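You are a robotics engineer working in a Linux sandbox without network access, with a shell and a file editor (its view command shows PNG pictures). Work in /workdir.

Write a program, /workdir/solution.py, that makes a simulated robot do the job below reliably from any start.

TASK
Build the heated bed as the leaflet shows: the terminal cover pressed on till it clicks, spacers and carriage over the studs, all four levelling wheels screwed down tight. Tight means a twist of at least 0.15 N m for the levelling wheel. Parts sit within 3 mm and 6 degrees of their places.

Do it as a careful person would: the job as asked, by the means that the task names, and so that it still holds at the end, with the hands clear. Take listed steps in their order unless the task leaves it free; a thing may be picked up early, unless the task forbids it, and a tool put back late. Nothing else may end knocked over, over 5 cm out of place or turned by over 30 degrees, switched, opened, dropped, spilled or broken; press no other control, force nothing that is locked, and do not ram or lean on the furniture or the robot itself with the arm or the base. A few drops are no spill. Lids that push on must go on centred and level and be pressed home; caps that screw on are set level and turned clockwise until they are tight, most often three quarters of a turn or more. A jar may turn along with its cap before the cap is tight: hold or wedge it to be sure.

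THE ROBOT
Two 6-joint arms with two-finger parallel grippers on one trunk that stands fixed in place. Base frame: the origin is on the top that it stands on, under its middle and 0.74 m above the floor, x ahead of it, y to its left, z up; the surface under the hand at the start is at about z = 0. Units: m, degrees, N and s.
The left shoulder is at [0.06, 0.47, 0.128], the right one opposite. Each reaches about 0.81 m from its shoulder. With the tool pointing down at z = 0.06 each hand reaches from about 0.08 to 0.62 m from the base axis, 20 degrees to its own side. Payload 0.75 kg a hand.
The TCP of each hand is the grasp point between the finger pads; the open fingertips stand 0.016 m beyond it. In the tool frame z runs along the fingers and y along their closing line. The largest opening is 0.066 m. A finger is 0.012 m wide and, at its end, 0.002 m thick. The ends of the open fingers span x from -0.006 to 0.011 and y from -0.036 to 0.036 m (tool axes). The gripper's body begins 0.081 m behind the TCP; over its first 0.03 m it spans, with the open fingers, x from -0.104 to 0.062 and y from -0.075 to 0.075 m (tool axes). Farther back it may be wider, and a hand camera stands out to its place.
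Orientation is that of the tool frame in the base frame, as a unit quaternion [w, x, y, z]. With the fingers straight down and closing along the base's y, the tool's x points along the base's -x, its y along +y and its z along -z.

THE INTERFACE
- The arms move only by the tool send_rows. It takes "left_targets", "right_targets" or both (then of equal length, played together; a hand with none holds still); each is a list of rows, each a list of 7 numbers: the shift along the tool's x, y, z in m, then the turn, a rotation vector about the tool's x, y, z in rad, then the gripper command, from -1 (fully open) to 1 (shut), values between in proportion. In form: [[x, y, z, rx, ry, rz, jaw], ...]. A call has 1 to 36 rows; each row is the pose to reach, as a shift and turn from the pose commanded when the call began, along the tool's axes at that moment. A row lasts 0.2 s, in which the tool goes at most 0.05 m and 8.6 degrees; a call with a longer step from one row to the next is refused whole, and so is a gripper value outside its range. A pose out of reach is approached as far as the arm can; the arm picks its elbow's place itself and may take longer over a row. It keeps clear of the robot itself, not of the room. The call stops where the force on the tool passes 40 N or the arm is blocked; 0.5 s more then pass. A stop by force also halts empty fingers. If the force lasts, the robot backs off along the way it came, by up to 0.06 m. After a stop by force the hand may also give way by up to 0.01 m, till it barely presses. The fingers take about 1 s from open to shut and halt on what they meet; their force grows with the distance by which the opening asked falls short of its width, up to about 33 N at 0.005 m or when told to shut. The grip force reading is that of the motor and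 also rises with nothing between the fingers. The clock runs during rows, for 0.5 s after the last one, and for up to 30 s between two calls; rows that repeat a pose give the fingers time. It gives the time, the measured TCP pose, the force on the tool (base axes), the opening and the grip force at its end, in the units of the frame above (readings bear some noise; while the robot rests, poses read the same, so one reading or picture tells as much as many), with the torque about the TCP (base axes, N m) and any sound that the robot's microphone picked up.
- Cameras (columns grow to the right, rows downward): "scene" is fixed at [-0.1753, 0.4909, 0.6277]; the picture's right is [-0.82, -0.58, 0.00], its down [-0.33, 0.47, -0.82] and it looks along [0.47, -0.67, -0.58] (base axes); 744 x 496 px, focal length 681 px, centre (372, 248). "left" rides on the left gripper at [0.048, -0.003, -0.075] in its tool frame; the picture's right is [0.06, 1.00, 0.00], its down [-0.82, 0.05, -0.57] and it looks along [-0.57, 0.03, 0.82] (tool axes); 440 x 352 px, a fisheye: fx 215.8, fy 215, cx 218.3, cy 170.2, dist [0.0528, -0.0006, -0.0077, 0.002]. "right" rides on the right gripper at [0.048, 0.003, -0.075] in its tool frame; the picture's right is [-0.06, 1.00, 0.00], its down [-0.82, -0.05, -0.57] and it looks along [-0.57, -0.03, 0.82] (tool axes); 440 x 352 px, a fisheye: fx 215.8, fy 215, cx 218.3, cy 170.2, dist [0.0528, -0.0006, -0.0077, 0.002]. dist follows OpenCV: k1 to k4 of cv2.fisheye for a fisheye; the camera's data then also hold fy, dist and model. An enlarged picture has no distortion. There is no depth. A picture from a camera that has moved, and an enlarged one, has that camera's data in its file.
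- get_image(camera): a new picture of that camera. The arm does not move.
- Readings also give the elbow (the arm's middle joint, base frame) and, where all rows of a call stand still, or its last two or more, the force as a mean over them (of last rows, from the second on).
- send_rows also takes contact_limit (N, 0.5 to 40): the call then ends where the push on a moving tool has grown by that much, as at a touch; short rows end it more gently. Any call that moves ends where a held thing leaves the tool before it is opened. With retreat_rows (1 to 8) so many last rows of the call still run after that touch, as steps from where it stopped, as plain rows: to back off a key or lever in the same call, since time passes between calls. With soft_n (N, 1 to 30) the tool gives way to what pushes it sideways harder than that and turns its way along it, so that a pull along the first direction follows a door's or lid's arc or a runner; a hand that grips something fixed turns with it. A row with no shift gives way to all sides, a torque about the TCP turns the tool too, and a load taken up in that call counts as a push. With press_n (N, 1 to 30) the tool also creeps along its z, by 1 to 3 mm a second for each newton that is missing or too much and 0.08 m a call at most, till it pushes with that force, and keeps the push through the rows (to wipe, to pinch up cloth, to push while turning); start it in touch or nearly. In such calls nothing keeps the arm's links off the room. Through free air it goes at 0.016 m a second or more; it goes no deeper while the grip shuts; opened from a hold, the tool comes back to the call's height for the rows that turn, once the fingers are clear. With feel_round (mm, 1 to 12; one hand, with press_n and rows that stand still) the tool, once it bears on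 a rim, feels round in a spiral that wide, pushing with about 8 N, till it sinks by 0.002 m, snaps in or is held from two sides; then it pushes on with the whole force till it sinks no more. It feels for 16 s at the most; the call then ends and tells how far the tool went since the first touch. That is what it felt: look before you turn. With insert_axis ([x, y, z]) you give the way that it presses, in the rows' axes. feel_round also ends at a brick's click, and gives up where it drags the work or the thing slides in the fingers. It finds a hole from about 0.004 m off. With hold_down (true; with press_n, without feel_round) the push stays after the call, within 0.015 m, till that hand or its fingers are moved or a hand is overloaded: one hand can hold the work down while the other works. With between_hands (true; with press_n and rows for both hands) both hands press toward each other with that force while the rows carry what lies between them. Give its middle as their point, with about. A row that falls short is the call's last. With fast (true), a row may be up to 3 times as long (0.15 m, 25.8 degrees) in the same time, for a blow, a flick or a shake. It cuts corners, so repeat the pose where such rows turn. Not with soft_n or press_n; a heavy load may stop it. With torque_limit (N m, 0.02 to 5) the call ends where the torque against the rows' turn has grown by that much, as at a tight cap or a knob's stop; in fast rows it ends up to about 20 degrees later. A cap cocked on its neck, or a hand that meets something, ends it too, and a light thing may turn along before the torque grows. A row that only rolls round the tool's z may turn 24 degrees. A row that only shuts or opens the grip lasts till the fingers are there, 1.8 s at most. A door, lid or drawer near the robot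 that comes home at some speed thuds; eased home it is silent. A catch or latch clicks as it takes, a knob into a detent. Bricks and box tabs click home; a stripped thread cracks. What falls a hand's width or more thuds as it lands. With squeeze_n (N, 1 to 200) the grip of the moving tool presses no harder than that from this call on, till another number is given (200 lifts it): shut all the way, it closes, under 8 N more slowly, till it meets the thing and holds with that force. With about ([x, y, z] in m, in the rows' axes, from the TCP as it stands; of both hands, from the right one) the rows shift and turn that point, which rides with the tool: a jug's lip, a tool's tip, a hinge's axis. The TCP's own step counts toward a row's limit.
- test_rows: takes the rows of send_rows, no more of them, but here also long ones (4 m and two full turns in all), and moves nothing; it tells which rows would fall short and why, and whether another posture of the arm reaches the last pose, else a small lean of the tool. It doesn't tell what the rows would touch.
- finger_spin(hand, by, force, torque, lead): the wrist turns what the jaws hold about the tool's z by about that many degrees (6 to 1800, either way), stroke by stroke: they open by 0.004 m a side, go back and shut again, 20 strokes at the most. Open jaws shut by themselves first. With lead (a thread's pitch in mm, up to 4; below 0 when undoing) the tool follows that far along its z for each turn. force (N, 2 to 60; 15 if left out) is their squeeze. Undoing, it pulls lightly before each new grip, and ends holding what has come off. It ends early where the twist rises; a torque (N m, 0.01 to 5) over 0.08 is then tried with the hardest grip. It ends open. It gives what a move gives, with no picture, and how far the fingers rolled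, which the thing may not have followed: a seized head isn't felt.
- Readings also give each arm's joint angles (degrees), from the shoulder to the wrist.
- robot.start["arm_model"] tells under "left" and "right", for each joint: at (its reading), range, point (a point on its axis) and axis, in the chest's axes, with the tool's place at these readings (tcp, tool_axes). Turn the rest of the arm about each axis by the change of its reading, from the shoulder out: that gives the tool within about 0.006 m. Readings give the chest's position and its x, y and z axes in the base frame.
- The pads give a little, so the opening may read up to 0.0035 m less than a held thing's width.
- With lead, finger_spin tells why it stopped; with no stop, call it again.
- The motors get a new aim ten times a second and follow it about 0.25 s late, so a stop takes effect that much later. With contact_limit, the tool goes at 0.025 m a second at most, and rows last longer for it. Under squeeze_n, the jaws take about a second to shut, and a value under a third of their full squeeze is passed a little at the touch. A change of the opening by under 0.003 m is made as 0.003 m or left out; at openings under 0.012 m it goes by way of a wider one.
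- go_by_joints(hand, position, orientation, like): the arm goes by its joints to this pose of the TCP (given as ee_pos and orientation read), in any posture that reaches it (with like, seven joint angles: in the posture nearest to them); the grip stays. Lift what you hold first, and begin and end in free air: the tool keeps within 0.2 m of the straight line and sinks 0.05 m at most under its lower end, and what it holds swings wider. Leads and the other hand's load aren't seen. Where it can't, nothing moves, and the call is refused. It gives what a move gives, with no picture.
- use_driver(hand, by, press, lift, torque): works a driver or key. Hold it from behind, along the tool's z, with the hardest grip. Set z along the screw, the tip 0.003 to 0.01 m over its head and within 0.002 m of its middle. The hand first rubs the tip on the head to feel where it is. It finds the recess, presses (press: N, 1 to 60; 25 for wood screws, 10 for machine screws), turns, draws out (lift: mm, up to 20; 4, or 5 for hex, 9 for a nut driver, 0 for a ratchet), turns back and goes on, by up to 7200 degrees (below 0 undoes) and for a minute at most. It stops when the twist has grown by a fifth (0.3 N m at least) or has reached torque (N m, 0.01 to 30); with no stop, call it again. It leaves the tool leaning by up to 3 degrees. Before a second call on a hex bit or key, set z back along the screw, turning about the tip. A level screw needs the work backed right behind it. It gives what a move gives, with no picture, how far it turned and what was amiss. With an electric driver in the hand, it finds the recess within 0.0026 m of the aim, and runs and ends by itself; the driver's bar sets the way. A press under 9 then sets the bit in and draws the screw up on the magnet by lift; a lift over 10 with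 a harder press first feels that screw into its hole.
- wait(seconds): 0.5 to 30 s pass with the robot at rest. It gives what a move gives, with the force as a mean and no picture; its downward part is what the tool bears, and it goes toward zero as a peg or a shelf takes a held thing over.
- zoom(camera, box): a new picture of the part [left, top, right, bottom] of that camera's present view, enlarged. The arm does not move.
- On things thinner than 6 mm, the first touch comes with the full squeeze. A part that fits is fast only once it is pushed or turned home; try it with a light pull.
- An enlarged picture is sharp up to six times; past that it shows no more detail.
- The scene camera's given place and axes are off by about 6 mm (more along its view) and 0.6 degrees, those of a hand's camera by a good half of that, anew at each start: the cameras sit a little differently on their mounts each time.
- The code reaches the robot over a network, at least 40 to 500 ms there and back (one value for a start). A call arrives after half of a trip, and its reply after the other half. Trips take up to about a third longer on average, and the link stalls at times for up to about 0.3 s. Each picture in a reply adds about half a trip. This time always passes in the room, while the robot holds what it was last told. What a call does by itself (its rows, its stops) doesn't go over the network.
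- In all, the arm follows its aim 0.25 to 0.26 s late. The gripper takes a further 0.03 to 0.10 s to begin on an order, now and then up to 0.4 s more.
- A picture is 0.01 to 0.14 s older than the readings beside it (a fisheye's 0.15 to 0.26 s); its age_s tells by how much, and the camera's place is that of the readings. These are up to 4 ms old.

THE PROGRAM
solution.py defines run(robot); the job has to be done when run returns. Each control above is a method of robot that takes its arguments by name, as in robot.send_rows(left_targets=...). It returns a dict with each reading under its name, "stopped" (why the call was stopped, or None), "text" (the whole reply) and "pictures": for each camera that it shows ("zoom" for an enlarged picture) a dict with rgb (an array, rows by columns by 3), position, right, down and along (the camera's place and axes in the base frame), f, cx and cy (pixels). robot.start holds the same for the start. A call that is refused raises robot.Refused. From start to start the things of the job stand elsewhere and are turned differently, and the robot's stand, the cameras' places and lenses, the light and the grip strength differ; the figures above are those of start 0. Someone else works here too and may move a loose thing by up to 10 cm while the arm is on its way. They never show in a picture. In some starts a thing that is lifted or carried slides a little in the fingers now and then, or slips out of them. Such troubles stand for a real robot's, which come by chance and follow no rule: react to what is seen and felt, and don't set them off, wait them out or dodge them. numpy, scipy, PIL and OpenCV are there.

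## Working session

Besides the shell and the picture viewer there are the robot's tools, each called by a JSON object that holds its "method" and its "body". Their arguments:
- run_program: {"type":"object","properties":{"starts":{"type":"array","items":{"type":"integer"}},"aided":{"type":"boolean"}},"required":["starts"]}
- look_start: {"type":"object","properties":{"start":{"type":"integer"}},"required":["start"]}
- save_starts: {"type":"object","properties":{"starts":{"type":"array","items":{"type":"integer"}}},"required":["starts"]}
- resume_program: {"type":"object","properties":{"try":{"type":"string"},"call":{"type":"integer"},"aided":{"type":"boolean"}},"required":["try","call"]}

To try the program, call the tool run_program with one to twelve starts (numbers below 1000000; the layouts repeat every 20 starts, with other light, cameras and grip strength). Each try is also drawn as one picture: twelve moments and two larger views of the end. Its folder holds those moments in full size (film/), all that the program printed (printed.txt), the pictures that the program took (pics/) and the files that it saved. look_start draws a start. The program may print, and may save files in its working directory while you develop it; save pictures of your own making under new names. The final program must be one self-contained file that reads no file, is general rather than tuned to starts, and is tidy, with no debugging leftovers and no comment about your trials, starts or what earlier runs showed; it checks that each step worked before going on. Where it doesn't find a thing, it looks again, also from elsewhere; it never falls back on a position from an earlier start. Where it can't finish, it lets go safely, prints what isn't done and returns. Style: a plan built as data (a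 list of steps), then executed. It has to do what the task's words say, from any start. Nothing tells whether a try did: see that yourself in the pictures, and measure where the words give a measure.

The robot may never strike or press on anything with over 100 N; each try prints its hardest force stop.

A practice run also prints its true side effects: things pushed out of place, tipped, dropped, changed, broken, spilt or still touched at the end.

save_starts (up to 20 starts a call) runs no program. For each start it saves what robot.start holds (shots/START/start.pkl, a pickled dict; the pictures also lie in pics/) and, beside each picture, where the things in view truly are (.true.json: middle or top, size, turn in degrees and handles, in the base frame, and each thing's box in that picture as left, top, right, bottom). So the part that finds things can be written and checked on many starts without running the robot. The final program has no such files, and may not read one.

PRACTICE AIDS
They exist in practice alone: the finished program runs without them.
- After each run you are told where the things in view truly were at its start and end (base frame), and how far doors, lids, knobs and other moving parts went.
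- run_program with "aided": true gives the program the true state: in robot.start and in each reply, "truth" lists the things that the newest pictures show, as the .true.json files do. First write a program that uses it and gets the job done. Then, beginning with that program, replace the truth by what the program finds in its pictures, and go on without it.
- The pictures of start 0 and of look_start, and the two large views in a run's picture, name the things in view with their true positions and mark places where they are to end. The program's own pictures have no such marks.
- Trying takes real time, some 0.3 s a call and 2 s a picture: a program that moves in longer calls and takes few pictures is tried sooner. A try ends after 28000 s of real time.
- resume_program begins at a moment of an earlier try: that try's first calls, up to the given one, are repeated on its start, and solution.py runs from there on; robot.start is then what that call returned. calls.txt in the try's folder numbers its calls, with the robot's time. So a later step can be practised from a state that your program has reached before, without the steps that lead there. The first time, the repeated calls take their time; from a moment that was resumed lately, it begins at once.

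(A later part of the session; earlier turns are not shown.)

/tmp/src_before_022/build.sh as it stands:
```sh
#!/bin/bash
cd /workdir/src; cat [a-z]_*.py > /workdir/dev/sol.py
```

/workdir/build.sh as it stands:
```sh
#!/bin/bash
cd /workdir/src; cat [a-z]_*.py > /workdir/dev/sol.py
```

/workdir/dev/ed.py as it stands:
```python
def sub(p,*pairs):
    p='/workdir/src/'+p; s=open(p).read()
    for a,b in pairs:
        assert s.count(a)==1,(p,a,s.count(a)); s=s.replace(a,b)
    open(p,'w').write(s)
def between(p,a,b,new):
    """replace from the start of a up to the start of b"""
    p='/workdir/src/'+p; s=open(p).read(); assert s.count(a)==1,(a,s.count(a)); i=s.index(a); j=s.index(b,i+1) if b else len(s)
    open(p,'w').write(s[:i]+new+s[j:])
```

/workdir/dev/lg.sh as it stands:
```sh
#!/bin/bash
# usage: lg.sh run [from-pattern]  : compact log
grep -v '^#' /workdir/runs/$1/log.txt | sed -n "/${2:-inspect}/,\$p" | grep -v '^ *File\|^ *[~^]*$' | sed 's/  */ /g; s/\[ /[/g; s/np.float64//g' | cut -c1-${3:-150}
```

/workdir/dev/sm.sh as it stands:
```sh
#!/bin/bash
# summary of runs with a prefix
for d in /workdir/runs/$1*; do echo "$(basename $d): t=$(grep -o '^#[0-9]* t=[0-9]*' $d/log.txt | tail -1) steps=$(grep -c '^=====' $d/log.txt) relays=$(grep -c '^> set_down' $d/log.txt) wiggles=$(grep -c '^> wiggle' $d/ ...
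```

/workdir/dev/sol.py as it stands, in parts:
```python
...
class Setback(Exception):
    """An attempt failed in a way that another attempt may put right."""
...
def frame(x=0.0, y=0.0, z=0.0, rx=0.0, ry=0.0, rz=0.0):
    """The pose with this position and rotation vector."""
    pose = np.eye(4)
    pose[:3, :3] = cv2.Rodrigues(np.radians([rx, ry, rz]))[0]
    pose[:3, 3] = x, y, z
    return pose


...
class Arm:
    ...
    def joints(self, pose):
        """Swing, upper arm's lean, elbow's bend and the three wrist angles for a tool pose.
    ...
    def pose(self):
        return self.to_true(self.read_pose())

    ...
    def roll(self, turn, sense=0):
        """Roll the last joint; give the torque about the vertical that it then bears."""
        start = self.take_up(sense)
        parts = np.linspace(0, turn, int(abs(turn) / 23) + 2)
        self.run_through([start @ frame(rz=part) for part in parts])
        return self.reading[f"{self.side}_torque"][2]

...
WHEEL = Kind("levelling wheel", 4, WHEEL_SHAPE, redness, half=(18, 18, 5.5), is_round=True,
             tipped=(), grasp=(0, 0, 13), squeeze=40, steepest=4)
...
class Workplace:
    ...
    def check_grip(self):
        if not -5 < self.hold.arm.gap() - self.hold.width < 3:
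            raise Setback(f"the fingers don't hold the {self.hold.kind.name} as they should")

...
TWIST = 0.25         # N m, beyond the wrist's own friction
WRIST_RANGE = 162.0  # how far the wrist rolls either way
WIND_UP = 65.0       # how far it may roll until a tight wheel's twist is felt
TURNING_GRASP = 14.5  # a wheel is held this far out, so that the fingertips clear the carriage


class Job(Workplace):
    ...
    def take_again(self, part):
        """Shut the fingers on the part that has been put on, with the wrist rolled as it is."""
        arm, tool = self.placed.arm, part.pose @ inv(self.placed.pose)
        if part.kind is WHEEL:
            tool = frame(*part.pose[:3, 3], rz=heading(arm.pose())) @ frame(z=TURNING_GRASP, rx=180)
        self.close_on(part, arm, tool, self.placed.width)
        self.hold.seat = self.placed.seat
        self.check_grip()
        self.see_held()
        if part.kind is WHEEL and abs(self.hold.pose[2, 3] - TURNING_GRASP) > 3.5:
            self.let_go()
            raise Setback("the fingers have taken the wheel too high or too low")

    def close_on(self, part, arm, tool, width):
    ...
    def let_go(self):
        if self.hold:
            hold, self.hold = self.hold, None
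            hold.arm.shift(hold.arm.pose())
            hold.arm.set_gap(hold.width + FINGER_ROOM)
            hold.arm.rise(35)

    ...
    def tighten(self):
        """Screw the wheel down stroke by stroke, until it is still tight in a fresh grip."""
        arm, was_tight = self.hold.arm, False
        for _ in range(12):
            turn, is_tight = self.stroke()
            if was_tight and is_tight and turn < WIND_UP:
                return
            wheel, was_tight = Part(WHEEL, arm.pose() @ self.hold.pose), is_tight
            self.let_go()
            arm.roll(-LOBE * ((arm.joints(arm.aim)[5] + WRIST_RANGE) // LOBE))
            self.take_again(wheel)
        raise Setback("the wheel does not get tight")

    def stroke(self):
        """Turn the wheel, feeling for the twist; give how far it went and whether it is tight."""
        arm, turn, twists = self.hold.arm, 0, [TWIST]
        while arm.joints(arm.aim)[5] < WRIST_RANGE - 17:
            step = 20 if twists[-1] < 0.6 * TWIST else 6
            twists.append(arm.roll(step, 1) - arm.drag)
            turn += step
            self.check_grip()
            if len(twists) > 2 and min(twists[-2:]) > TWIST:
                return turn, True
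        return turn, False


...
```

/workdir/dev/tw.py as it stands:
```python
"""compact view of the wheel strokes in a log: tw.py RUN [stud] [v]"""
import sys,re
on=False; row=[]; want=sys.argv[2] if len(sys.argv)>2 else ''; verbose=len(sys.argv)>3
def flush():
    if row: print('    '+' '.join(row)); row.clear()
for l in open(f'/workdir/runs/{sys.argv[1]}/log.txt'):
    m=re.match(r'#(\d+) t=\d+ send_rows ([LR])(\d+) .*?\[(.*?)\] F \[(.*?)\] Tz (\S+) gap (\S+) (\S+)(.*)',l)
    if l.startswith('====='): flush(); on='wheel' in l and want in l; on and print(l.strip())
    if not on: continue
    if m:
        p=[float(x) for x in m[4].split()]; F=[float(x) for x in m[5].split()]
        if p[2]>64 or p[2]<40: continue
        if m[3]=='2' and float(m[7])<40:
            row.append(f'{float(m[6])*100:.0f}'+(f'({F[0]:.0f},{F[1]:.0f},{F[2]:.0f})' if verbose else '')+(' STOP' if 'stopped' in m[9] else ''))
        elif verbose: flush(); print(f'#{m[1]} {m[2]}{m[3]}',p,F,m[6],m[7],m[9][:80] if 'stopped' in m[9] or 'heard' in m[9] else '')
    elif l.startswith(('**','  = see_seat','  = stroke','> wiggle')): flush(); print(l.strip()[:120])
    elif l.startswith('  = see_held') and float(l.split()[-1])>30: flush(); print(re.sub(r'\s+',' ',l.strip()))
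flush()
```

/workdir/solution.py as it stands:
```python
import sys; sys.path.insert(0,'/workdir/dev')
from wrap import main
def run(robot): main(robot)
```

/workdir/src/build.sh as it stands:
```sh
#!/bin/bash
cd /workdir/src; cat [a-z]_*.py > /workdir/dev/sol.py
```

{"method": "run_program", "body": {"starts": [2,5,11,9], "aided": true}}

```text
start 2: the program ran to its end; ended at 1580 s after 1003 calls; force stops 0; side effects: none; picture: runs/022_start2/film.png
truly, at the start (base frame, m): silicone spacer middle [0.391, 0.256, 0.019], turned -109.0 degrees; silicone spacer middle [0.242, 0.14, 0.019], turned 15.0 degrees; silicone spacer middle [0.213, -0.042, 0.009], turned 23.0 degrees; silicone spacer middle [0.178, -0.154, 0.009], turned 158.0 degrees; bed carriage middle [0.39, 0.17, 0.019], turned -84.0 degrees; terminal cover middle [0.236, -0.219, 0.017], turned 166.0 degrees; levelling wheel middle [0.453, -0.171, 0.016], turned 24.0 degrees; levelling wheel middle [0.443, 0.047, 0.016], turned -98.0 degrees; levelling wheel middle [0.451, -0.048, 0.016], turned 129.0 degrees; levelling wheel middle [0.379, -0.145, 0.016], turned -173.0 degrees; heated bed middle [0.35, -0.01, 0.027], turned -90.0 degrees; bed kit board middle [0.35, -0.01, 0.008], turned -90.0 degrees; heated bed leaflet middle [0.616, -0.002, 0.133], turned -97.0 degrees; teal t-shirt middle [0.365, 0.473, 0.039], its own corners (two of the hem, then the upper outer ends) [[0.361, 0.393, 0.006], [0.342, 0.469, 0.005], [0.464, 0.49, 0.005], [0.292, 0.413, 0.007]], the middle of its top edge [0.418, 0.564, 0.005], 17% lying open; washing tub middle [0.375, 0.465, 0.03], turned 0.0 degrees; folded teal t-shirt middle [0.322, -0.45, 0.052], turned -90.0 degrees
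truly, at the end (base frame, m): silicone spacer middle [0.311, 0.038, 0.023], turned 145.0 degrees; silicone spacer middle [0.392, 0.037, 0.023], turned 134.0 degrees; silicone spacer middle [0.39, -0.059, 0.023], turned -8.0 degrees; silicone spacer middle [0.31, -0.057, 0.023], turned -119.0 degrees; bed carriage middle [0.35, -0.01, 0.04], turned -91.0 degrees; terminal cover middle [0.396, -0.011, 0.02], turned 89.0 degrees; levelling wheel middle [0.389, -0.059, 0.04], turned -126.0 degrees; levelling wheel middle [0.392, 0.037, 0.04], turned 46.0 degrees; levelling wheel middle [0.312, 0.039, 0.04], turned -12.0 degrees; levelling wheel middle [0.309, -0.057, 0.04], turned -57.0 degrees; folded teal t-shirt middle [0.322, -0.45, 0.052], turned -90.0 degrees; folded teal t-shirt middle [0.333, -0.451, 0.031], turned -89.0 degrees; folded teal t-shirt middle [0.324, -0.448, 0.01], turned -91.0 degrees; teal t-shirt middle [0.365, 0.473, 0.039], its own corners (two of the hem, then the upper outer ends) [[0.361, 0.393, 0.006], [0.342, 0.469, 0.005], [0.464, 0.49, 0.005], [0.292, 0.413, 0.007]], the middle of its top edge [0.418, 0.564, 0.005], 17% lying open; washing tub middle [0.375, 0.465, 0.03], turned 0.0 degrees; heated bed middle [0.35, -0.01, 0.027], turned -91.0 degrees
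screw a wheel down on stud 3: the levelling wheel has been moved
The bed is built.

start 5: the program ran to its end; ended at 1429 s after 1006 calls; force stops 0; side effects: none; picture: runs/022_start5/film.png
truly, at the start (base frame, m): silicone spacer middle [0.294, 0.22, 0.009], turned 101.0 degrees; silicone spacer middle [0.23, 0.002, 0.019], turned -131.0 degrees; silicone spacer middle [0.184, -0.232, 0.009], turned -169.0 degrees; silicone spacer middle [0.255, -0.077, 0.019], turned 66.0 degrees; bed carriage middle [0.391, 0.095, 0.019], turned 51.0 degrees; terminal cover middle [0.21, -0.077, 0.007], turned 67.0 degrees; levelling wheel middle [0.47, -0.267, 0.016], turned 104.0 degrees; levelling wheel middle [0.311, -0.194, 0.016], turned 175.0 degrees; levelling wheel middle [0.311, -0.26, 0.016], turned 47.0 degrees; levelling wheel middle [0.403, -0.28, 0.016], turned -21.0 degrees; heated bed middle [0.35, -0.06, 0.027], turned -90.0 degrees; bed kit board middle [0.35, -0.06, 0.008], turned -90.0 degrees; folded teal t-shirt middle [0.322, -0.5, 0.052], turned -90.0 degrees; folded teal t-shirt middle [0.333, -0.501, 0.031], turned -89.0 degrees; folded teal t-shirt middle [0.324, -0.498, 0.01], turned -91.0 degrees; heated bed leaflet middle [0.612, -0.044, 0.133], turned -93.0 degrees
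truly, at the end (base frame, m): silicone spacer middle [0.39, -0.109, 0.023], turned -20.0 degrees; silicone spacer middle [0.312, -0.012, 0.023], turned -132.0 degrees; silicone spacer middle [0.392, -0.014, 0.023], turned 177.0 degrees; silicone spacer middle [0.31, -0.108, 0.023], turned 153.0 degrees; bed carriage middle [0.351, -0.061, 0.04], turned 89.0 degrees; terminal cover middle [0.397, -0.062, 0.02], turned 89.0 degrees; levelling wheel middle [0.39, -0.11, 0.04], turned -41.0 degrees; levelling wheel middle [0.31, -0.108, 0.04], turned -92.0 degrees; levelling wheel middle [0.392, -0.014, 0.04], turned -15.0 degrees; levelling wheel middle [0.312, -0.012, 0.04], turned -4.0 degrees; teal t-shirt middle [0.365, 0.423, 0.039], its own corners (two of the hem, then the upper outer ends) [[0.361, 0.343, 0.006], [0.342, 0.419, 0.005], [0.464, 0.44, 0.005], [0.292, 0.363, 0.007]], the middle of its top edge [0.418, 0.514, 0.005], 17% lying open; folded teal t-shirt middle [0.322, -0.5, 0.052], turned -90.0 degrees; washing tub middle [0.375, 0.415, 0.03], turned 0.0 degrees; folded teal t-shirt middle [0.333, -0.501, 0.031], turned -89.0 degrees; folded teal t-shirt middle [0.324, -0.498, 0.01], turned -91.0 degrees; heated bed middle [0.351, -0.061, 0.027], turned -91.0 degrees
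The bed is built.

start 11: the program ran to its end; ended at 1518 s after 1101 calls; force stops 0; side effects: none; picture: runs/022_start11/film.png
truly, at the start (base frame, m): silicone spacer middle [0.415, 0.227, 0.008], turned -1.0 degrees; silicone spacer middle [0.285, -0.169, 0.019], turned 68.0 degrees; silicone spacer middle [0.195, -0.093, 0.009], turned -153.0 degrees; silicone spacer middle [0.204, -0.153, 0.009], turned -138.0 degrees; bed carriage middle [0.355, 0.114, 0.019], turned 77.0 degrees; terminal cover middle [0.267, -0.006, 0.017], turned 89.0 degrees; levelling wheel middle [0.334, -0.162, 0.016], turned -82.0 degrees; levelling wheel middle [0.318, -0.28, 0.016], turned -67.0 degrees; levelling wheel middle [0.45, -0.223, 0.016], turned 14.0 degrees; levelling wheel middle [0.39, -0.236, 0.016], turned 163.0 degrees; heated bed leaflet middle [0.619, -0.171, 0.133], turned -99.0 degrees; heated bed middle [0.35, -0.06, 0.027], turned -90.0 degrees; bed kit board middle [0.35, -0.06, 0.008], turned -90.0 degrees; folded teal t-shirt middle [0.322, -0.5, 0.052], turned -90.0 degrees; folded teal t-shirt middle [0.333, -0.501, 0.031], turned -89.0 degrees; folded teal t-shirt middle [0.324, -0.498, 0.01], turned -91.0 degrees
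truly, at the end (base frame, m): silicone spacer middle [0.393, -0.107, 0.023], turned -51.0 degrees; silicone spacer middle [0.312, -0.107, 0.023], turned 175.0 degrees; silicone spacer middle [0.314, -0.011, 0.023], turned -162.0 degrees; silicone spacer middle [0.393, -0.012, 0.023], turned -91.0 degrees; bed carriage middle [0.353, -0.06, 0.04], turned 90.0 degrees; terminal cover middle [0.399, -0.06, 0.02], turned 90.0 degrees; levelling wheel middle [0.313, -0.011, 0.04], turned -58.0 degrees; levelling wheel middle [0.393, -0.012, 0.04], turned -157.0 degrees; levelling wheel middle [0.393, -0.108, 0.04], turned -142.0 degrees; levelling wheel middle [0.313, -0.107, 0.04], turned -105.0 degrees; teal t-shirt middle [0.365, 0.423, 0.039], its own corners (two of the hem, then the upper outer ends) [[0.361, 0.343, 0.006], [0.342, 0.419, 0.005], [0.464, 0.44, 0.005], [0.292, 0.363, 0.007]], the middle of its top edge [0.418, 0.514, 0.005], 17% lying open; folded teal t-shirt middle [0.322, -0.5, 0.052], turned -90.0 degrees; washing tub middle [0.375, 0.415, 0.03], turned 0.0 degrees; folded teal t-shirt middle [0.333, -0.501, 0.031], turned -89.0 degrees; folded teal t-shirt middle [0.324, -0.498, 0.01], turned -91.0 degrees; heated bed middle [0.353, -0.06, 0.027], turned -90.0 degrees
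put a spacer over stud 3: the spacer has been moved
screw a wheel down on stud 1: the fingers have taken the wheel too high or too low
screw a wheel down on stud 1: the fingers have taken the wheel too high or too low
screw a wheel down on stud 1: the fingers have taken the wheel too high or too low
screw a wheel down on stud 1: the fingers have taken the wheel too high or too low
screw a wheel down on stud 1: the fingers have taken the wheel too high or too low
The bed is built.

start 9: the program ran to its end; ended at 1404 s after 997 calls; force stops 0; side effects: none; picture: runs/022_start9/film.png
truly, at the start (base frame, m): silicone spacer middle [0.249, 0.201, 0.019], turned -19.0 degrees; silicone spacer middle [0.229, -0.068, 0.019], turned 155.0 degrees; silicone spacer middle [0.216, -0.034, 0.009], turned -89.0 degrees; silicone spacer middle [0.227, -0.218, 0.019], turned 144.0 degrees; bed carriage middle [0.419, 0.128, 0.019], turned 14.0 degrees; terminal cover middle [0.157, -0.178, 0.007], turned 174.0 degrees; levelling wheel middle [0.33, -0.2, 0.016], turned -90.0 degrees; levelling wheel middle [0.352, -0.264, 0.016], turned 44.0 degrees; levelling wheel middle [0.437, -0.225, 0.016], turned -120.0 degrees; levelling wheel middle [0.462, -0.126, 0.016], turned -70.0 degrees; heated bed middle [0.35, -0.06, 0.027], turned -90.0 degrees; bed kit board middle [0.35, -0.06, 0.008], turned -90.0 degrees; heated bed leaflet middle [0.648, -0.084, 0.133], turned -91.0 degrees; teal t-shirt middle [0.365, 0.423, 0.039], its own corners (two of the hem, then the upper outer ends) [[0.361, 0.343, 0.006], [0.342, 0.419, 0.005], [0.464, 0.44, 0.005], [0.292, 0.363, 0.007]], the middle of its top edge [0.418, 0.514, 0.005], 17% lying open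; washing tub middle [0.375, 0.415, 0.03], turned 0.0 degrees; folded teal t-shirt middle [0.322, -0.5, 0.052], turned -90.0 degrees
truly, at the end (base frame, m): silicone spacer middle [0.393, -0.108, 0.023], turned -59.0 degrees; silicone spacer middle [0.313, -0.107, 0.023], turned -84.0 degrees; silicone spacer middle [0.313, -0.011, 0.023], turned -99.0 degrees; bed carriage middle [0.353, -0.061, 0.04], turned -90.0 degrees; terminal cover middle [0.399, -0.06, 0.02], turned 90.0 degrees; levelling wheel middle [0.312, -0.108, 0.04], turned 0.0 degrees; levelling wheel middle [0.393, -0.012, 0.04], turned -40.0 degrees; levelling wheel middle [0.313, -0.012, 0.04], turned -94.0 degrees; levelling wheel middle [0.392, -0.108, 0.04], turned 149.0 degrees; teal t-shirt middle [0.365, 0.423, 0.039], its own corners (two of the hem, then the upper outer ends) [[0.361, 0.343, 0.006], [0.342, 0.419, 0.005], [0.464, 0.44, 0.005], [0.292, 0.363, 0.007]], the middle of its top edge [0.418, 0.514, 0.005], 17% lying open; folded teal t-shirt middle [0.322, -0.5, 0.052], turned -90.0 degrees; washing tub middle [0.375, 0.415, 0.03], turned 0.0 degrees; folded teal t-shirt middle [0.333, -0.501, 0.031], turned -89.0 degrees; folded teal t-shirt middle [0.324, -0.498, 0.01], turned -91.0 degrees; heated bed middle [0.353, -0.06, 0.027], turned -90.0 degrees; bed kit board middle [0.351, -0.059, 0.008], turned -90.0 degrees
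press the terminal cover on: the terminal cover has been moved
The bed is built.
```

```bash
cd /workdir && dev/sm.sh 022; python3 dev/tw.py 022_start11 "stud 1" | cut -c1-200; dev/lg.sh 022_start11 "wheel down on stud 1" 130 | sed -n '/take_again/,/stud 2/p' | head -90
```

```text
022_start11: t=#1101 t=1518 steps=10 relays=1 wiggles=3
278:** SAY put a spacer over stud 3: the spacer has been moved
583:** SAY screw a wheel down on stud 1: the fingers have taken the wheel too high or too low
610:** SAY screw a wheel down on stud 1: the fingers have taken the wheel too high or too low
822:** SAY screw a wheel down on stud 1: the fingers have taken the wheel too high or too low
849:** SAY screw a wheel down on stud 1: the fingers have taken the wheel too high or too low
905:** SAY screw a wheel down on stud 1: the fingers have taken the wheel too high or too low
1766:** SAY The bed is built.
022_start2: t=#1003 t=1580 steps=10 relays=1 wiggles=2
1033:** SAY screw a wheel down on stud 3: the levelling wheel has been moved
1582:** SAY The bed is built.
022_start5: t=#1006 t=1429 steps=10 relays=1 wiggles=1
1565:** SAY The bed is built.
022_start9: t=#997 t=1404 steps=10 relays=1 wiggles=1
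94:** SAY press the terminal cover on: the terminal cover has been moved
1569:** SAY The bed is built.
===== screw a wheel down on stud 1
= see_held [-0.4 -0.1 12.7] axis [-0. 0. -1.] gap 34.2
= see_held [-0.3 -0.1 12.7] axis [-0.01 0. -1. ] gap 34.2
= see_held [-0.3 -0.1 12.6] axis [-0.01 0. -1. ] gap 34.2
    9 8 9 8 8 8 9 9
= stroke 146 False
= see_held [-0.7 -0.1 10.3] axis [-0.01 0.02 -1. ] gap 34.4
** SAY screw a wheel down on stud 1: the fingers have taken the wheel too high or too low
= see_seat 3.0
= see_held [-1. -0.1 10.1] axis [-0. 0.01 -1. ] gap 34.8
** SAY screw a wheel down on stud 1: the fingers have taken the wheel too high or too low
= see_seat 2.9
= see_held [ 0.4 -0.1 13.4] axis [-0. 0. -1.] gap 34.8
    0 -2 7 10 7 13 12 10 12 12
= stroke 146 False
= see_held [ 0.3 -0. 13. ] axis [-0. 0.01 -1. ] gap 34.4
    11 10 8 13 5 8 9 5 11 11 8 7 9 10 7
= stroke 286 False
= see_held [-0.6 -0. 13.3] axis [-0. 0.01 -1. ] gap 34.2
    10 2 10 9 10 11 10 10 6 11 8 8 4 11 7 6
= stroke 306 False
= see_held [ 0.7 -0.1 11.4] axis [ 0.01 0.01 -1. ] gap 34.8
    9 12 9 13 13 13 10 9 8 8 5 10 5 12 8 10
= stroke 306 False
= see_held [ 0.3 -0. 12.7] axis [-0. 0. -1.] gap 34.2
    10 11 11 6 8 7 10 7 9 9 6 10 20 37 46
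= stroke 272 True
= see_held [-0.9 -0.1 10.7] axis [-0.01 0.01 -1. ] gap 34.4
** SAY screw a wheel down on stud 1: the fingers have taken the wheel too high or too low
= see_seat 0.2
= see_held [ 0.2 -0. 10.9] axis [-0.01 -0. -1. ] gap 34.4
** SAY screw a wheel down on stud 1: the fingers have taken the wheel too high or too low
= see_seat 0.1
= see_held [ 1.2 -0.1 12.1] axis [-0.01 -0. -1. ] gap 34.6
    48 54
= stroke 12 True
= see_held [ 0. 0. 10.7] axis [ 0.01 0. -1. ] gap 34.6
** SAY screw a wheel down on stud 1: the fingers have taken the wheel too high or too low
= see_seat 2.3
= see_held [ 2. -0. 13.5] axis [-0.01 0. -1. ] gap 34.2
    45 61
= stroke 12 True
= see_held [-0.5 0. 12.8] axis [ 0.01 -0. -1. ] gap 34.2
    49 60
= stroke 12 True
= see_seat 0.2
> take_again levelling wheel
 = settle 1 [0.6 0.9 1.5 0.1 -0.3 -0.1]
 fit#325 wheel n=2 score=0.77 [392.3 -9.3 43.3] d [0.6 0.7 -0.5 -0.1 -0.1 -0.4] tilt 0.9
 = settle 2 [0.7 0. -0.2 -0.2 -0.2 -0.1]
 = lower -0.8 F 2.5
 fit#330 wheel n=1 score=0.82 [-0.7 -0.1 10.3] d [0.6 -0.1 -3.4 -0.1 -0. -0.4] tilt 179.0
 = see_held [-0.7 -0.1 10.3] axis [-0.01 0.02 -1. ] gap 34.4
> let_go
> let_go
** SAY screw a wheel down on stud 1: the fingers have taken the wheel too high or too low
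> see_seat levelling wheel
 fit#336 mat n=3 score=1.00 [349.9 -57.7 14.1] d [-0.5 -0.3 1.1 -0. -0.1 -0.2] tilt 0.1
 fit#337 wheel n=6 score=0.94 [391.3 -10.8 43.7] d [0.1 0.1 3. 0.1 0. -5.2] tilt 0.1
 = see_seat 3.0
> take_again levelling wheel
 = settle 1 [-0.9 0.3 -2. -0.3 0.2 -0. ]
 fit#339 wheel n=2 score=0.94 [391.3 -10.8 42.8] d [-0. -0. -0.9 0.1 -0.1 -0.1] tilt 0.2
 = settle 2 [-0. -0.3 1.2 0.1 0.1 0. ]
 = lower -2.8 F 2.3
 fit#344 wheel n=1 score=0.90 [-1. -0.1 10.1] d [0.3 -0.1 -1.5 0.2 0.6 0.1] tilt 179.7
 = see_held [-1. -0.1 10.1] axis [-0. 0.01 -1. ] gap 34.8
> let_go
** SAY screw a wheel down on stud 1: the fingers have taken the wheel too high or too low
> see_seat levelling wheel
 fit#349 mat n=3 score=1.00 [350.2 -58.7 14.3] d [0.3 -1. 1.3 -0.1 -0.1 -0.2] tilt 0.1
 fit#350 wheel n=6 score=0.92 [391.5 -11. 43.7] d [-0.1 0.9 -1.1 0.1 -0. 4.9] tilt 0.2
 = see_seat 2.9
> take_again levelling wheel
 = settle 1 [-0.7 1.2 1.1 0.1 0.2 0. ]
 fit#352 wheel n=2 score=0.92 [391.9 -11.1 42.8] d [0.4 -0.1 -0.9 0. 0. -0.2] tilt 0.2
 = settle 2 [-0.4 -0.1 -0.1 0.2 -0. 0.3]
 = lower 1.3 F 2.8
 fit#357 wheel n=1 score=0.89 [0.4 -0.1 13.4] d [0.3 -0.1 -2.4 0. 0.1 -0.1] tilt 179.7
 = see_held [0.4 -0.1 13.4] axis [-0. 0. -1.] gap 34.8
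 = lower 3.3 F 4.7
 = lower 3.5 F 8.3
> stroke
 = stroke 146 False
> let_go
> take_again levelling wheel
 = settle 1 [-0.1 0.8 2. 0.2 -0. 0.1]
 fit#373 wheel n=2 score=0.77 [392.3 -10.5 43.6] d [0.5 0.3 0. 0.2 -0.1 0.1] tilt 0.6
 = settle 4 [-0.3 0.4 0.4 0.3 -0.2 0.1]
 = lower -0.6 F 3.0
 fit#380 wheel n=13 score=0.78 [0.3 -0. 13. ] d [0.1 -0. -0.9 0. 0.2 0. ] tilt 179.6
 = see_held [0.3 -0. 13. ] axis [-0. 0.01 -1. ] gap 34.4
> stroke
 = stroke 286 False
> let_go
> take_again levelling wheel
 = settle 1 [-0.2 -1. -0.3 -0.3 0.1 -0.1]
 fit#401 wheel n=2 score=0.76 [392.4 -10. 43.1] d [0.2 0.2 0. -0. -0.2 -0.2] tilt 0.4
 = settle 2 [-0.3 -0.4 -0.5 -0.1 0.2 -0.1]
 = lower -1.3 F 1.1
 fit#406 wheel n=13 score=0.77 [-0.6 -0. 13.3] d [-0.6 -0. -3.9 0.2 11.8 -0. ] tilt 179.4
 = see_held [-0.6 -0. 13.3] axis [-0. 0.01 -1. ] gap 34.2
> stroke
 = stroke 306 False
> let_go
> take_again levelling wheel
 = settle 1 [-0.3 -0.8 -2.6 -0. 0.1 -0.1]
 fit#428 wheel n=2 score=0.80 [392.1 -10.1 40.6] d [0. -0.2 -1.6 0.1 -0.3 -0.1] tilt 0.6
 = settle 3 [0. -0.3 -0.4 0. 0. 0.1]
 = lower 0.2 F 1.5
 fit#434 wheel n=1 score=0.80 [0.7 -0.1 11.4] d [0.8 -0.1 -3.3 0.3 -0.2 0.1] tilt 179.0
 = see_held [0.7 -0.1 11.4] axis [0.01 0.01 -1. ] gap 34.8
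> stroke
 = stroke 306 False
> let_go
> take_again levelling wheel
 = settle 1 [-0. 0. 0.7 0.1 -0.1 -0. ]
 fit#456 wheel n=2 score=0.76 [392.3 -10.8 41.3] d [0.3 0.2 -0.1 0.5 -0.3 0.2] tilt 0.7
 = settle 3 [0.6 0.2 1.8 0.1 -0.3 -0. ]
 = lower -0.3 F 2.1
 fit#462 wheel n=13 score=0.81 [0.3 -0. 12.7] d [0.9 -0. -1.5 0.8 -10.1 0.4] tilt 179.4
 = see_held [0.3 -0. 12.7] axis [-0. 0. -1.] gap 34.2
> stroke
 = stroke 272 True
> let_go
> take_again levelling wheel
 = settle 1 [0.1 0. 0.2 0.1 0.1 0.1]
 fit#483 wheel n=2 score=0.75 [392.4 -10.9 39.6] d [0.7 0.4 -1.4 0.2 -0.2 -1.4] tilt 0.6
 = settle 4 [0.5 0.1 1. -0.2 0. 0.1]
 = lower -1.2 F 1.9
 fit#490 wheel n=13 score=0.78 [-0.9 -0.1 10.6] d [-0.3 -0.1 -2.7 -0.1 0.4 0.3] tilt 179.2
 = see_held [-0.9 -0.1 10.7] axis [-0.01 0.01 -1. ] gap 34.4
> let_go
> let_go
** SAY screw a wheel down on stud 1: the fingers have taken the wheel too high or too low
> see_seat levelling wheel
```

```bash
cd /workdir && grep -n "^#3[12][0-9] \|^#33[0-3] " runs/022_start11/log.txt | cut -c1-150; python3 - <<'E'
import re,glob,numpy as np
for d in sorted(glob.glob('runs/022*')):
    L=open(d+'/log.txt').read().split('\n'); on=False; rows=[]; stud=0
    for i,l in enumerate(L):
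        if l.startswith('====='): stud=l[-1]
        if l.startswith('> take_again lev'): on=True
        if on and '= lower' in l: low=float(l.split()[2])
        m=re.search(r'fit#\d+ wheel n=(\d+) score=(\S+) \[(.*?)\] d \[(.*?)\] tilt 1\d\d',l)
        if on and m: rows.append((int(stud),low,float(m[3].split()[2]))); on=False
    rows=np.array(rows)
    print(d)
    for s in range(1,5):
        r=rows[rows[:,0]==s]; print('  stud',s,'lower',r[:,1],'held',r[:,2],'bias',(r[:,2]-14.5-r[:,1]).round(1))
E
```

```text
545:#310 t=501 send_rows R5 [393.  -10.4  53.9] F [2.7 3.1 9.5] Tz -0.09 gap 34.2 29.6
547:#311 t=502 send_rows R1 [393.  -10.5  53.8] F [ 3.5  5.1 12.9] Tz -0.05 gap 34.2 30.4
550:#312 t=503 send_rows R2 [393.  -10.5  53.8] F [0.6 0.2 9.6] Tz 0.09 gap 34.2 30.2
551:#313 t=504 send_rows R2 [392.9 -10.4  53.8] F [-1.3 -2.4  8. ] Tz 0.08 gap 34.2 30.2
552:#314 t=505 send_rows R2 [392.9 -10.2  53.8] F [-1.7 -0.8  7.6] Tz 0.09 gap 34.2 29.9
553:#315 t=506 send_rows R2 [393.  -10.   53.7] F [-3.5 -5.8  6.3] Tz 0.08 gap 34.2 29.9
554:#316 t=507 send_rows R2 [393.1  -9.9  53.7] F [-0.7 -1.   7.6] Tz 0.08 gap 34.2 30.0
555:#317 t=508 send_rows R2 [393.3  -9.9  53.7] F [-5.2 -6.7  5.8] Tz 0.08 gap 34.2 30.1
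556:#318 t=509 send_rows R2 [393.5  -9.8  53.6] F [-2.4 -0.6  7.6] Tz 0.09 gap 34.2 30.3
557:#319 t=510 send_rows R2 [393.6  -9.9  53.6] F [-0.6 -1.2  7.7] Tz 0.09 gap 34.2 30.1
560:#320 t=511 send_rows R1 [393.6  -9.8  53.5] F [5.3 5.9 8.7] Tz -0.07 gap 34.2 30.2
561:#321 t=512 send_rows R3 [394.6 -10.   55.2] F [-0.6 -1.9 -0.1] Tz -0.05 gap 50.2 0.1
562:#322 t=514 send_rows R6 [394.7  -8.9  89.8] F [-1.4 -3.  -2.9] Tz -0.03 gap 50.2 0.0
563:#323 t=518 send_rows R15 [394.9  -9.2  91.7] F [-2.2 -3.4  0. ] Tz -0.06 gap 50.2 0.1
565:#324 t=520 send_rows R8 [394.2  -9.1  78.3] F [-0.2  0.6  3. ] Tz -0.04 gap 50.2 0.1
567:#325 zoom camera=right box=[158, 69, 274, 183]
569:#326 t=522 send_rows R8 [393.2 -10.1  66.3] F [-0.7 -0.6  2.3] Tz 0.03 gap 50.2 0.1
570:#327 t=524 send_rows R8 [394.8  -9.3  66.2] F [-0.2  0.9  3.1] Tz -0.08 gap 50.2 0.0
572:#328 t=526 send_rows R4 [395.2  -8.8  54.2] F [1.  2.1 2.5] Tz -0.03 gap 50.2 0.0
574:#329 t=527 send_rows R3 squeeze_n=40 [394.  -10.4  51.6] F [-5.3 -6.1  0.6] Tz -0.12 gap 34.4 30.1
575:#330 zoom camera=right box=[154, 90, 268, 200]
579:#331 t=528 send_rows R1 [394.  -10.5  51.5] F [5.2 7.2 8.8] Tz -0.06 gap 34.4 29.8
580:#332 t=529 send_rows R3 [394.1 -10.4  51.8] F [1.9 3.2 0.1] Tz -0.1 gap 50.4 0.1
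581:#333 t=531 send_rows R6 [394.4 -10.2  88. ] F [-2.4 -3.3 -2.9] Tz -0.07 gap 50.4 0.1
runs/022_start11
  stud 1 lower [-0.8 -2.8  1.3 -0.6 -1.3  0.2 -0.3 -1.2 -2.5  0.5 -1.3  0.2  0.3] held [10.3 10.1 13.4 13.  13.3 11.4 12.7 10.6 10.9 12.1 10.7 13.5 12.8] bias [-3.4 -1.6 -2.4 -0.9  0.1 -3.3 -1.5 -2.7 -1.1 -2.9 -2.5 -1.2 -2. ]
  stud 2 lower [ 0.2  0.3 -0.2 -1.2 -0.8] held [13.9 13.5 13.  11.9 12.7] bias [-0.8 -1.3 -1.3 -1.4 -1. ]
  stud 3 lower [-1.   0.9  1.1  1.   0.1 -0. ] held [12.9 14.2 13.4 13.8 12.9 13.1] bias [-0.6 -1.2 -2.2 -1.7 -1.7 -1.4]
  stud 4 lower [-0.6  0.1  0.3  0.  -1.4  0.1] held [12.5 13.  13.6 13.5 12.3 13.9] bias [-1.4 -1.6 -1.2 -1.  -0.8 -0.7]
runs/022_start2
  stud 1 lower [ 0.1 -1.   0.4  0.3  0.5  1.1] held [13.8 13.  13.  14.2 14.8 14.8] bias [-0.8 -0.5 -1.9 -0.6 -0.2 -0.8]
  stud 2 lower [-0.8  0.8  0.5 -0.5  0. ] held [13.3 13.5 13.3 13.1 12.7] bias [-0.4 -1.8 -1.7 -0.9 -1.8]
  stud 3 lower [ 0.5 -0.9 -0.7  0.5  0.1 -0.3] held [13.4 13.3 13.7 14.4 14.3 13.9] bias [-1.6 -0.3 -0.1 -0.6 -0.3 -0.3]
  stud 4 lower [-0.4 -0.4 -0.3 -1.1 -0.5 -0.5] held [13.5 13.2 14.  13.5 13.7 14. ] bias [-0.6 -0.9 -0.2  0.1 -0.3  0. ]
runs/022_start5
  stud 1 lower [ 1.7  2.9 -0.7  1.1  0.4  0.2] held [13.5 16.8 12.2 14.1 12.5 11.9] bias [-2.7 -0.6 -1.6 -1.5 -2.4 -2.8]
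  stud 2 lower [-0.2 -1.3 -0.  -1.8  0.7] held [13.4 12.4 13.6 12.5 14.4] bias [-0.9 -0.8 -0.9 -0.2 -0.8]
  stud 3 lower [ 0.3 -0.1 -0.2  0.2  0.5  0.8] held [14.2 13.5 12.8 14.1 13.8 14. ] bias [-0.6 -0.9 -1.5 -0.6 -1.2 -1.3]
  stud 4 lower [ 2.4  0.5  1.1  0.1 -0.2 -1. ] held [15.9 14.4 14.8 13.6 13.1 12.8] bias [-1.  -0.6 -0.8 -1.  -1.2 -0.7]
runs/022_start9
  stud 1 lower [-1.6 -0.9 -0.9  0.3  1.3  1.9] held [12.4 13.1 11.7 13.3 12.9 15.6] bias [-0.5 -0.5 -1.9 -1.5 -2.9 -0.8]
  stud 2 lower [-0.2 -0.6  0.7 -0.6 -0.7] held [13.1 13.4 14.2 13.4 13.4] bias [-1.2 -0.5 -1.  -0.5 -0.4]
  stud 3 lower [-0.2  1.6 -0.  -0.1  0.3 -0.6] held [12.7 14.4 12.9 13.7 13.4 12.3] bias [-1.6 -1.7 -1.6 -0.7 -1.4 -1.6]
  stud 4 lower [ 0.7 -0.8 -1.4  0.8 -0.3  1.1] held [13.8 12.4 12.7 14.7 13.8 14.9] bias [-1.4 -1.3 -0.4 -0.6 -0.4 -0.7]
```

```bash
cd /workdir && ls -ld --time-style=full-iso runs/022*/ runs/022*/log.txt runs/022*/film.png dev/sol.py | cut -c30-; for r in 022_start11 022_start2 022_start9; do echo == $r; dev/lg.sh $r "=====" 140 | grep -B12 "has been moved" | head -30; done; grep -c zoom runs/022*/calls.txt; grep -c get_image runs/022*/calls.txt
```

```text
513 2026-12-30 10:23:44.577908684 +0000 dev/sol.py
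096 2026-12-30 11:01:51.457805982 +0000 runs/022_start11/
733 1970-01-01 00:00:00.000000000 +0000 runs/022_start11/film.png
112 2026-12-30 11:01:29.733806958 +0000 runs/022_start11/log.txt
096 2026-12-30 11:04:10.569799735 +0000 runs/022_start2/
734 1970-01-01 00:00:00.000000000 +0000 runs/022_start2/film.png
382 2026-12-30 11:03:46.570222982 +0000 runs/022_start2/log.txt
096 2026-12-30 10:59:49.749811448 +0000 runs/022_start5/
483 1970-01-01 00:00:00.000000000 +0000 runs/022_start5/film.png
228 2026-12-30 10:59:26.925812473 +0000 runs/022_start5/log.txt
096 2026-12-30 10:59:34.361812139 +0000 runs/022_start9/
369 1970-01-01 00:00:00.000000000 +0000 runs/022_start9/film.png
274 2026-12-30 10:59:12.621813116 +0000 runs/022_start9/log.txt
== 022_start11
> see_seat spacer
 fit#155 mat n=3 score=0.98 [352.5 -60.1 14.1] d [0.1 0.2 1.1 0.3 -0.2 0. ] tilt 0.3
 fit#156 spacer n=2 score=1.00 [311.2 -106.6 23.7] d [-0. 0.5 1. -0.2 0.2 -0.1] tilt 0.2
 = see_seat 1.0
checkpoint 156
===== put a spacer over stud 3
> inspect spacer
 fit#160 spacer n=18 score=1.00 [194.7 -94.4 8.1] d [-0.1 0.2 -2.7 0.3 -0.2 0.8] tilt 0.3
 = plan right lean 0 cost 0.0 direct True closing [-0.86 -0.51 -0. ] 1.1s
> pick_up spacer right 
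 = settle 1 [0.5 -0.9 -1.3 -0.2 -0.4 0.1]
 fit#163 spacer n=2 score=0.00 [194.4 -94.2 8.2] d [-0.4 0.3 0.1 -0.3 0.4 -0.5] tilt 0.2
** SAY put a spacer over stud 3: the spacer has been moved
== 022_start2
 fit#622 wheel n=1 score=0.91 [0.1 -0. 14. ] d [-0.4 -0. -1. 0.3 0. 0.2] tilt 170.0
 = see_held [0.1 -0. 14. ] axis [-0.17 0. -0.98] gap 34.4
> set_down left
 = settle 1 [3.4 -1.4 -1.3 -0.1 -0.7 0.1]
 = lower 3.0 F 7.9
> let_go
> inspect levelling wheel
 fit#634 wheel n=18 score=0.86 [146.4 39.1 5.7] d [-0.1 -0.9 -0.9 0. -0. -5. ] tilt 0.1
 = plan left lean 0 cost 0.0 direct True closing [0.87 0.5 0. ] 1.1s
> pick_up levelling wheel left 
 = settle 1 [0.5 1.4 -0.7 0.2 -0.5 0.2]
 fit#637 wheel n=2 score=0.00 [145.7 39.4 5.6] d [-0.7 0.3 -0.1 0. -0. -0.2] tilt 0.1
** SAY screw a wheel down on stud 3: the levelling wheel has been moved
== 022_start9
 fit#48 mat n=4 score=0.99 [351.4 -56.7 12.6] d [-0.8 0.2 -0.4 0. -0.1 0.1] tilt 0.1
 = calibrate [0.56 0.16 -0.07 1.45 2.62 -2.05 2.58 -2.05 0.03] [352.17 -56.86 13. 0. 0. 0.69]
 fit#52 mat n=12 score=0.93 [353.6 -58.2 8.9] d [1.4 -1.3 -4.1 0.3 0.2 0.2] tilt 0.3
 fit#54 carriage n=3 score=0.94 [417.7 130.2 21. ] d [-0.3 -1.8 1. 0.3 -0. -3.1] tilt 0.3
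 = survey ('ca', 418, 130) ('wh', 356, -262) ('wh', 441, -222) ('wh', 464, -122) ('co', 161, -179) ('wh', 333, -199) ('sp', 231, -218) ('sp'
 = survey ('ca', 418, 130) ('wh', 356, -262) ('wh', 441, -222) ('wh', 464, -122) ('co', 161, -179) ('wh', 333, -199) ('sp', 231, -218) ('sp'
> inspect terminal cover
 fit#65 cover n=27 score=1.00 [161.5 -177.6 3.8] d [-0.1 0.7 -4. -0.1 -0.1 4.8] tilt 0.1
 = plan right lean 0 cost 8.0 direct True closing [-1. 0.09 -0. ] 0.1s
> pick_up terminal cover right 
 = settle 1 [2.6 1.1 0.8 0.5 -0.8 -0. ]
 fit#68 cover n=2 score=0.00 [161.5 -177.4 3.1] d [-0. 0.1 -0.7 0.3 -0.1 1.7] tilt 0.3
** SAY press the terminal cover on: the terminal cover has been moved
runs/022_start11/calls.txt:175
runs/022_start2/calls.txt:154
runs/022_start5/calls.txt:148
runs/022_start9/calls.txt:152
runs/022_start11/calls.txt:19
runs/022_start2/calls.txt:19
runs/022_start5/calls.txt:17
runs/022_start9/calls.txt:19
```

```bash
cd /workdir && PYTHONPATH=dev python3 - <<'E'
from ed import *
sub('h_job.py',
('''        if part.kind is WHEEL and abs(self.hold.pose[2, 3] - TURNING_GRASP) > 3.5:
            self.let_go()
            raise Setback("the fingers have taken the wheel too high or too low")
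''',''),
("TURNING_GRASP = 14.5  # a wheel is held this far out, so that the fingertips clear the carriage\n",
 "WHEEL_GRASP = 15.5   # how far out a wheel is taken again, for the fingertips to clear the carriage\n"),
("frame(z=TURNING_GRASP, rx=180)","frame(z=WHEEL_GRASP, rx=180)"),
("        for _ in range(12):\n            turn, is_tight = self.stroke()\n",
 "        for _ in range(14):\n            turn, is_tight = self.stroke() if 11 < self.hold.pose[2, 3] < 18 else (0, False)\n"),
('''        arm, turn, twists = self.hold.arm, 0, [TWIST]
        while arm.joints(arm.aim)[5] < WRIST_RANGE - 17:
            step = 20 if twists[-1] < 0.6 * TWIST else 6
            twists.append(arm.roll(step, 1) - arm.drag)
            turn += step
            self.check_grip()
            if len(twists) > 2 and min(twists[-2:]) > TWIST:
                return turn, True
''','''        arm, turn, twist = self.hold.arm, 0, TWIST
        while arm.joints(arm.aim)[5] < WRIST_RANGE - 17:
            step = 20 if twist < 0.6 * TWIST else 6
            turn, before, twist = turn + step, twist, arm.roll(step, 1) - arm.drag
            self.check_grip()
            if min(before, twist) > TWIST or twist > 1.6 * TWIST:
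                return turn, True
'''))
E
./build.sh; awk 'length>100' dev/sol.py; python3 dev/tw.py 022_start9 | grep -v see_held | cut -c1-150 | grep -B1 "True"; python3 dev/tw.py 022_start2 | grep -v see_held | cut -c1-150 | grep -B1 "True"; python3 dev/tw.py 022_start5 | grep -v see_held | cut -c1-150 | grep -B1 "True"
```

```text
    13 9 11 12 14 17 37 37
= stroke 132 True
    44 30 46 50
= stroke 24 True
--
    13 9 13 16 14 14 12 15 11 11 9 12 31 39 42
= stroke 258 True
    46 58
= stroke 12 True
--
    12 12 31 40 43
= stroke 58 True
    51 61
= stroke 12 True
--
    7 6 8 15 14 10 10 9 14 39 44
= stroke 192 True
    53 55
= stroke 12 True
    20 29 38 49
= stroke 38 True
    44 27 43 56
= stroke 24 True
--
    7 6 17 14 10 9 9 11 6 8 15 14 27 38 40
= stroke 258 True
    38 54
= stroke 12 True
--
    9 9 8 13 14 14 12 16 10 13 9 6 23 42 49
= stroke 272 True
    36 50
= stroke 12 True
--
    8 11 8 10 10 10 12 6 10 31 40 50
= stroke 198 True
    53 63
= stroke 12 True
    12 10 12 16 36 45
= stroke 92 True
    47 50
= stroke 12 True
--
    4 4 7 5 3 8 11 10 9 13 13 19 28 32 41
= stroke 258 True
    57 49
= stroke 12 True
--
    11 28 38 41
= stroke 38 True
    48 55
= stroke 12 True
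--
    8 9 3 8 6 6 8 6 6 31 39 47
= stroke 198 True
    42 44
= stroke 12 True
```

View /workdir/runs/022_start2/film.png

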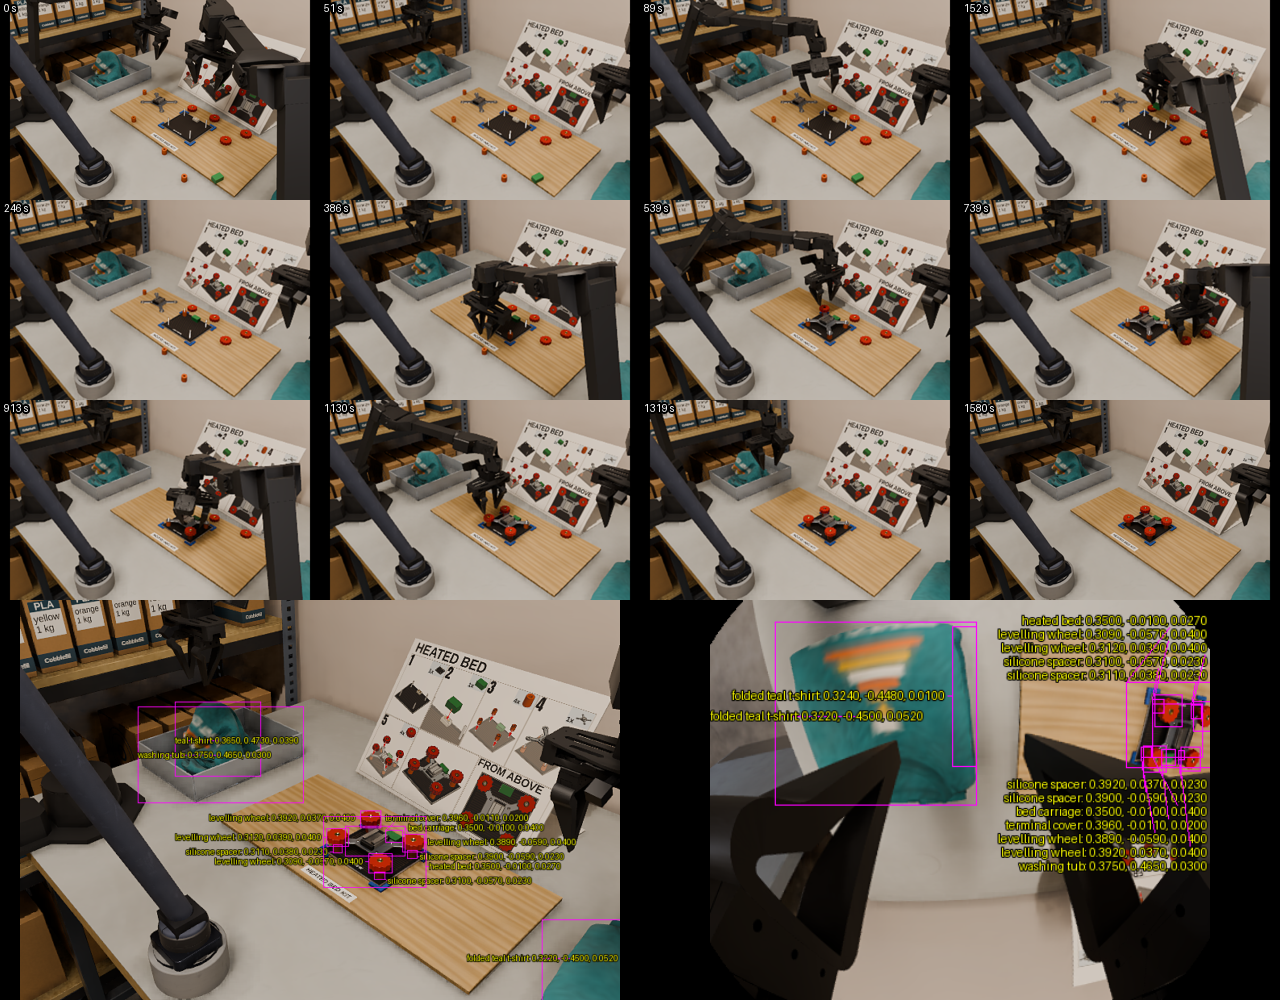

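```bash
cd /workdir && cp solution.py dev/driver.py && sed -i 's/^WIND_UP = 65.0 /WIND_UP = 40.0 /' src/h_job.py && ./build.sh && cp dev/sol.py solution.py && python3 -c "import solution; print(len(solution.PLAN))"
```

```text
10
```

{"method": "run_program", "body": {"starts": [23], "aided": false}}

```text
start 23: the program ran to its end; ended at 1629 s after 1016 calls; force stops 0; side effects: none; picture: runs/023_start23/film.png
truly, at the start (base frame, m): silicone spacer middle [0.301, 0.223, 0.009], turned 175.0 degrees; silicone spacer middle [0.25, -0.061, 0.019], turned -4.0 degrees; silicone spacer middle [0.203, 0.128, 0.009], turned 62.0 degrees; silicone spacer middle [0.184, -0.183, 0.009], turned 31.0 degrees; bed carriage middle [0.39, 0.12, 0.019], turned -84.0 degrees; terminal cover middle [0.245, -0.237, 0.017], turned -173.0 degrees; levelling wheel middle [0.335, -0.172, 0.016], turned 56.0 degrees; levelling wheel middle [0.318, -0.28, 0.016], turned -67.0 degrees; levelling wheel middle [0.452, -0.202, 0.016], turned -81.0 degrees; levelling wheel middle [0.452, -0.13, 0.016], turned -33.0 degrees; heated bed middle [0.35, -0.06, 0.027], turned -90.0 degrees; bed kit board middle [0.35, -0.06, 0.008], turned -90.0 degrees; heated bed leaflet middle [0.617, -0.04, 0.133], turned -84.0 degrees; teal t-shirt middle [0.365, 0.423, 0.039], its own corners (two of the hem, then the upper outer ends) [[0.361, 0.343, 0.006], [0.342, 0.419, 0.005], [0.464, 0.44, 0.005], [0.292, 0.363, 0.007]], the middle of its top edge [0.418, 0.514, 0.005], 17% lying open; washing tub middle [0.375, 0.415, 0.03], turned 0.0 degrees; folded teal t-shirt middle [0.322, -0.5, 0.052], turned -90.0 degrees
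truly, at the end (base frame, m): silicone spacer middle [0.392, -0.109, 0.023], turned 2.0 degrees; silicone spacer middle [0.313, -0.109, 0.023], turned 85.0 degrees; silicone spacer middle [0.313, -0.014, 0.023], turned -108.0 degrees; bed carriage middle [0.353, -0.061, 0.04], turned -90.0 degrees; terminal cover middle [0.398, -0.061, 0.02], turned 90.0 degrees; levelling wheel middle [0.312, -0.109, 0.04], turned 140.0 degrees; levelling wheel middle [0.393, -0.013, 0.04], turned -26.0 degrees; levelling wheel middle [0.313, -0.013, 0.04], turned -72.0 degrees; levelling wheel middle [0.392, -0.109, 0.04], turned -172.0 degrees; teal t-shirt middle [0.365, 0.423, 0.039], its own corners (two of the hem, then the upper outer ends) [[0.361, 0.343, 0.006], [0.342, 0.419, 0.005], [0.464, 0.44, 0.005], [0.292, 0.363, 0.007]], the middle of its top edge [0.418, 0.514, 0.005], 17% lying open; folded teal t-shirt middle [0.322, -0.5, 0.052], turned -90.0 degrees; washing tub middle [0.375, 0.415, 0.03], turned 0.0 degrees; folded teal t-shirt middle [0.333, -0.501, 0.031], turned -89.0 degrees; folded teal t-shirt middle [0.324, -0.498, 0.01], turned -91.0 degrees; heated bed middle [0.352, -0.061, 0.027], turned -90.0 degrees; bed kit board middle [0.351, -0.06, 0.008], turned -90.0 degrees
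The bed is built.
```

```bash
cd /workdir && cp solution.py dev/fallback_023.py && cp dev/driver.py solution.py
```

```text
(no output)
```

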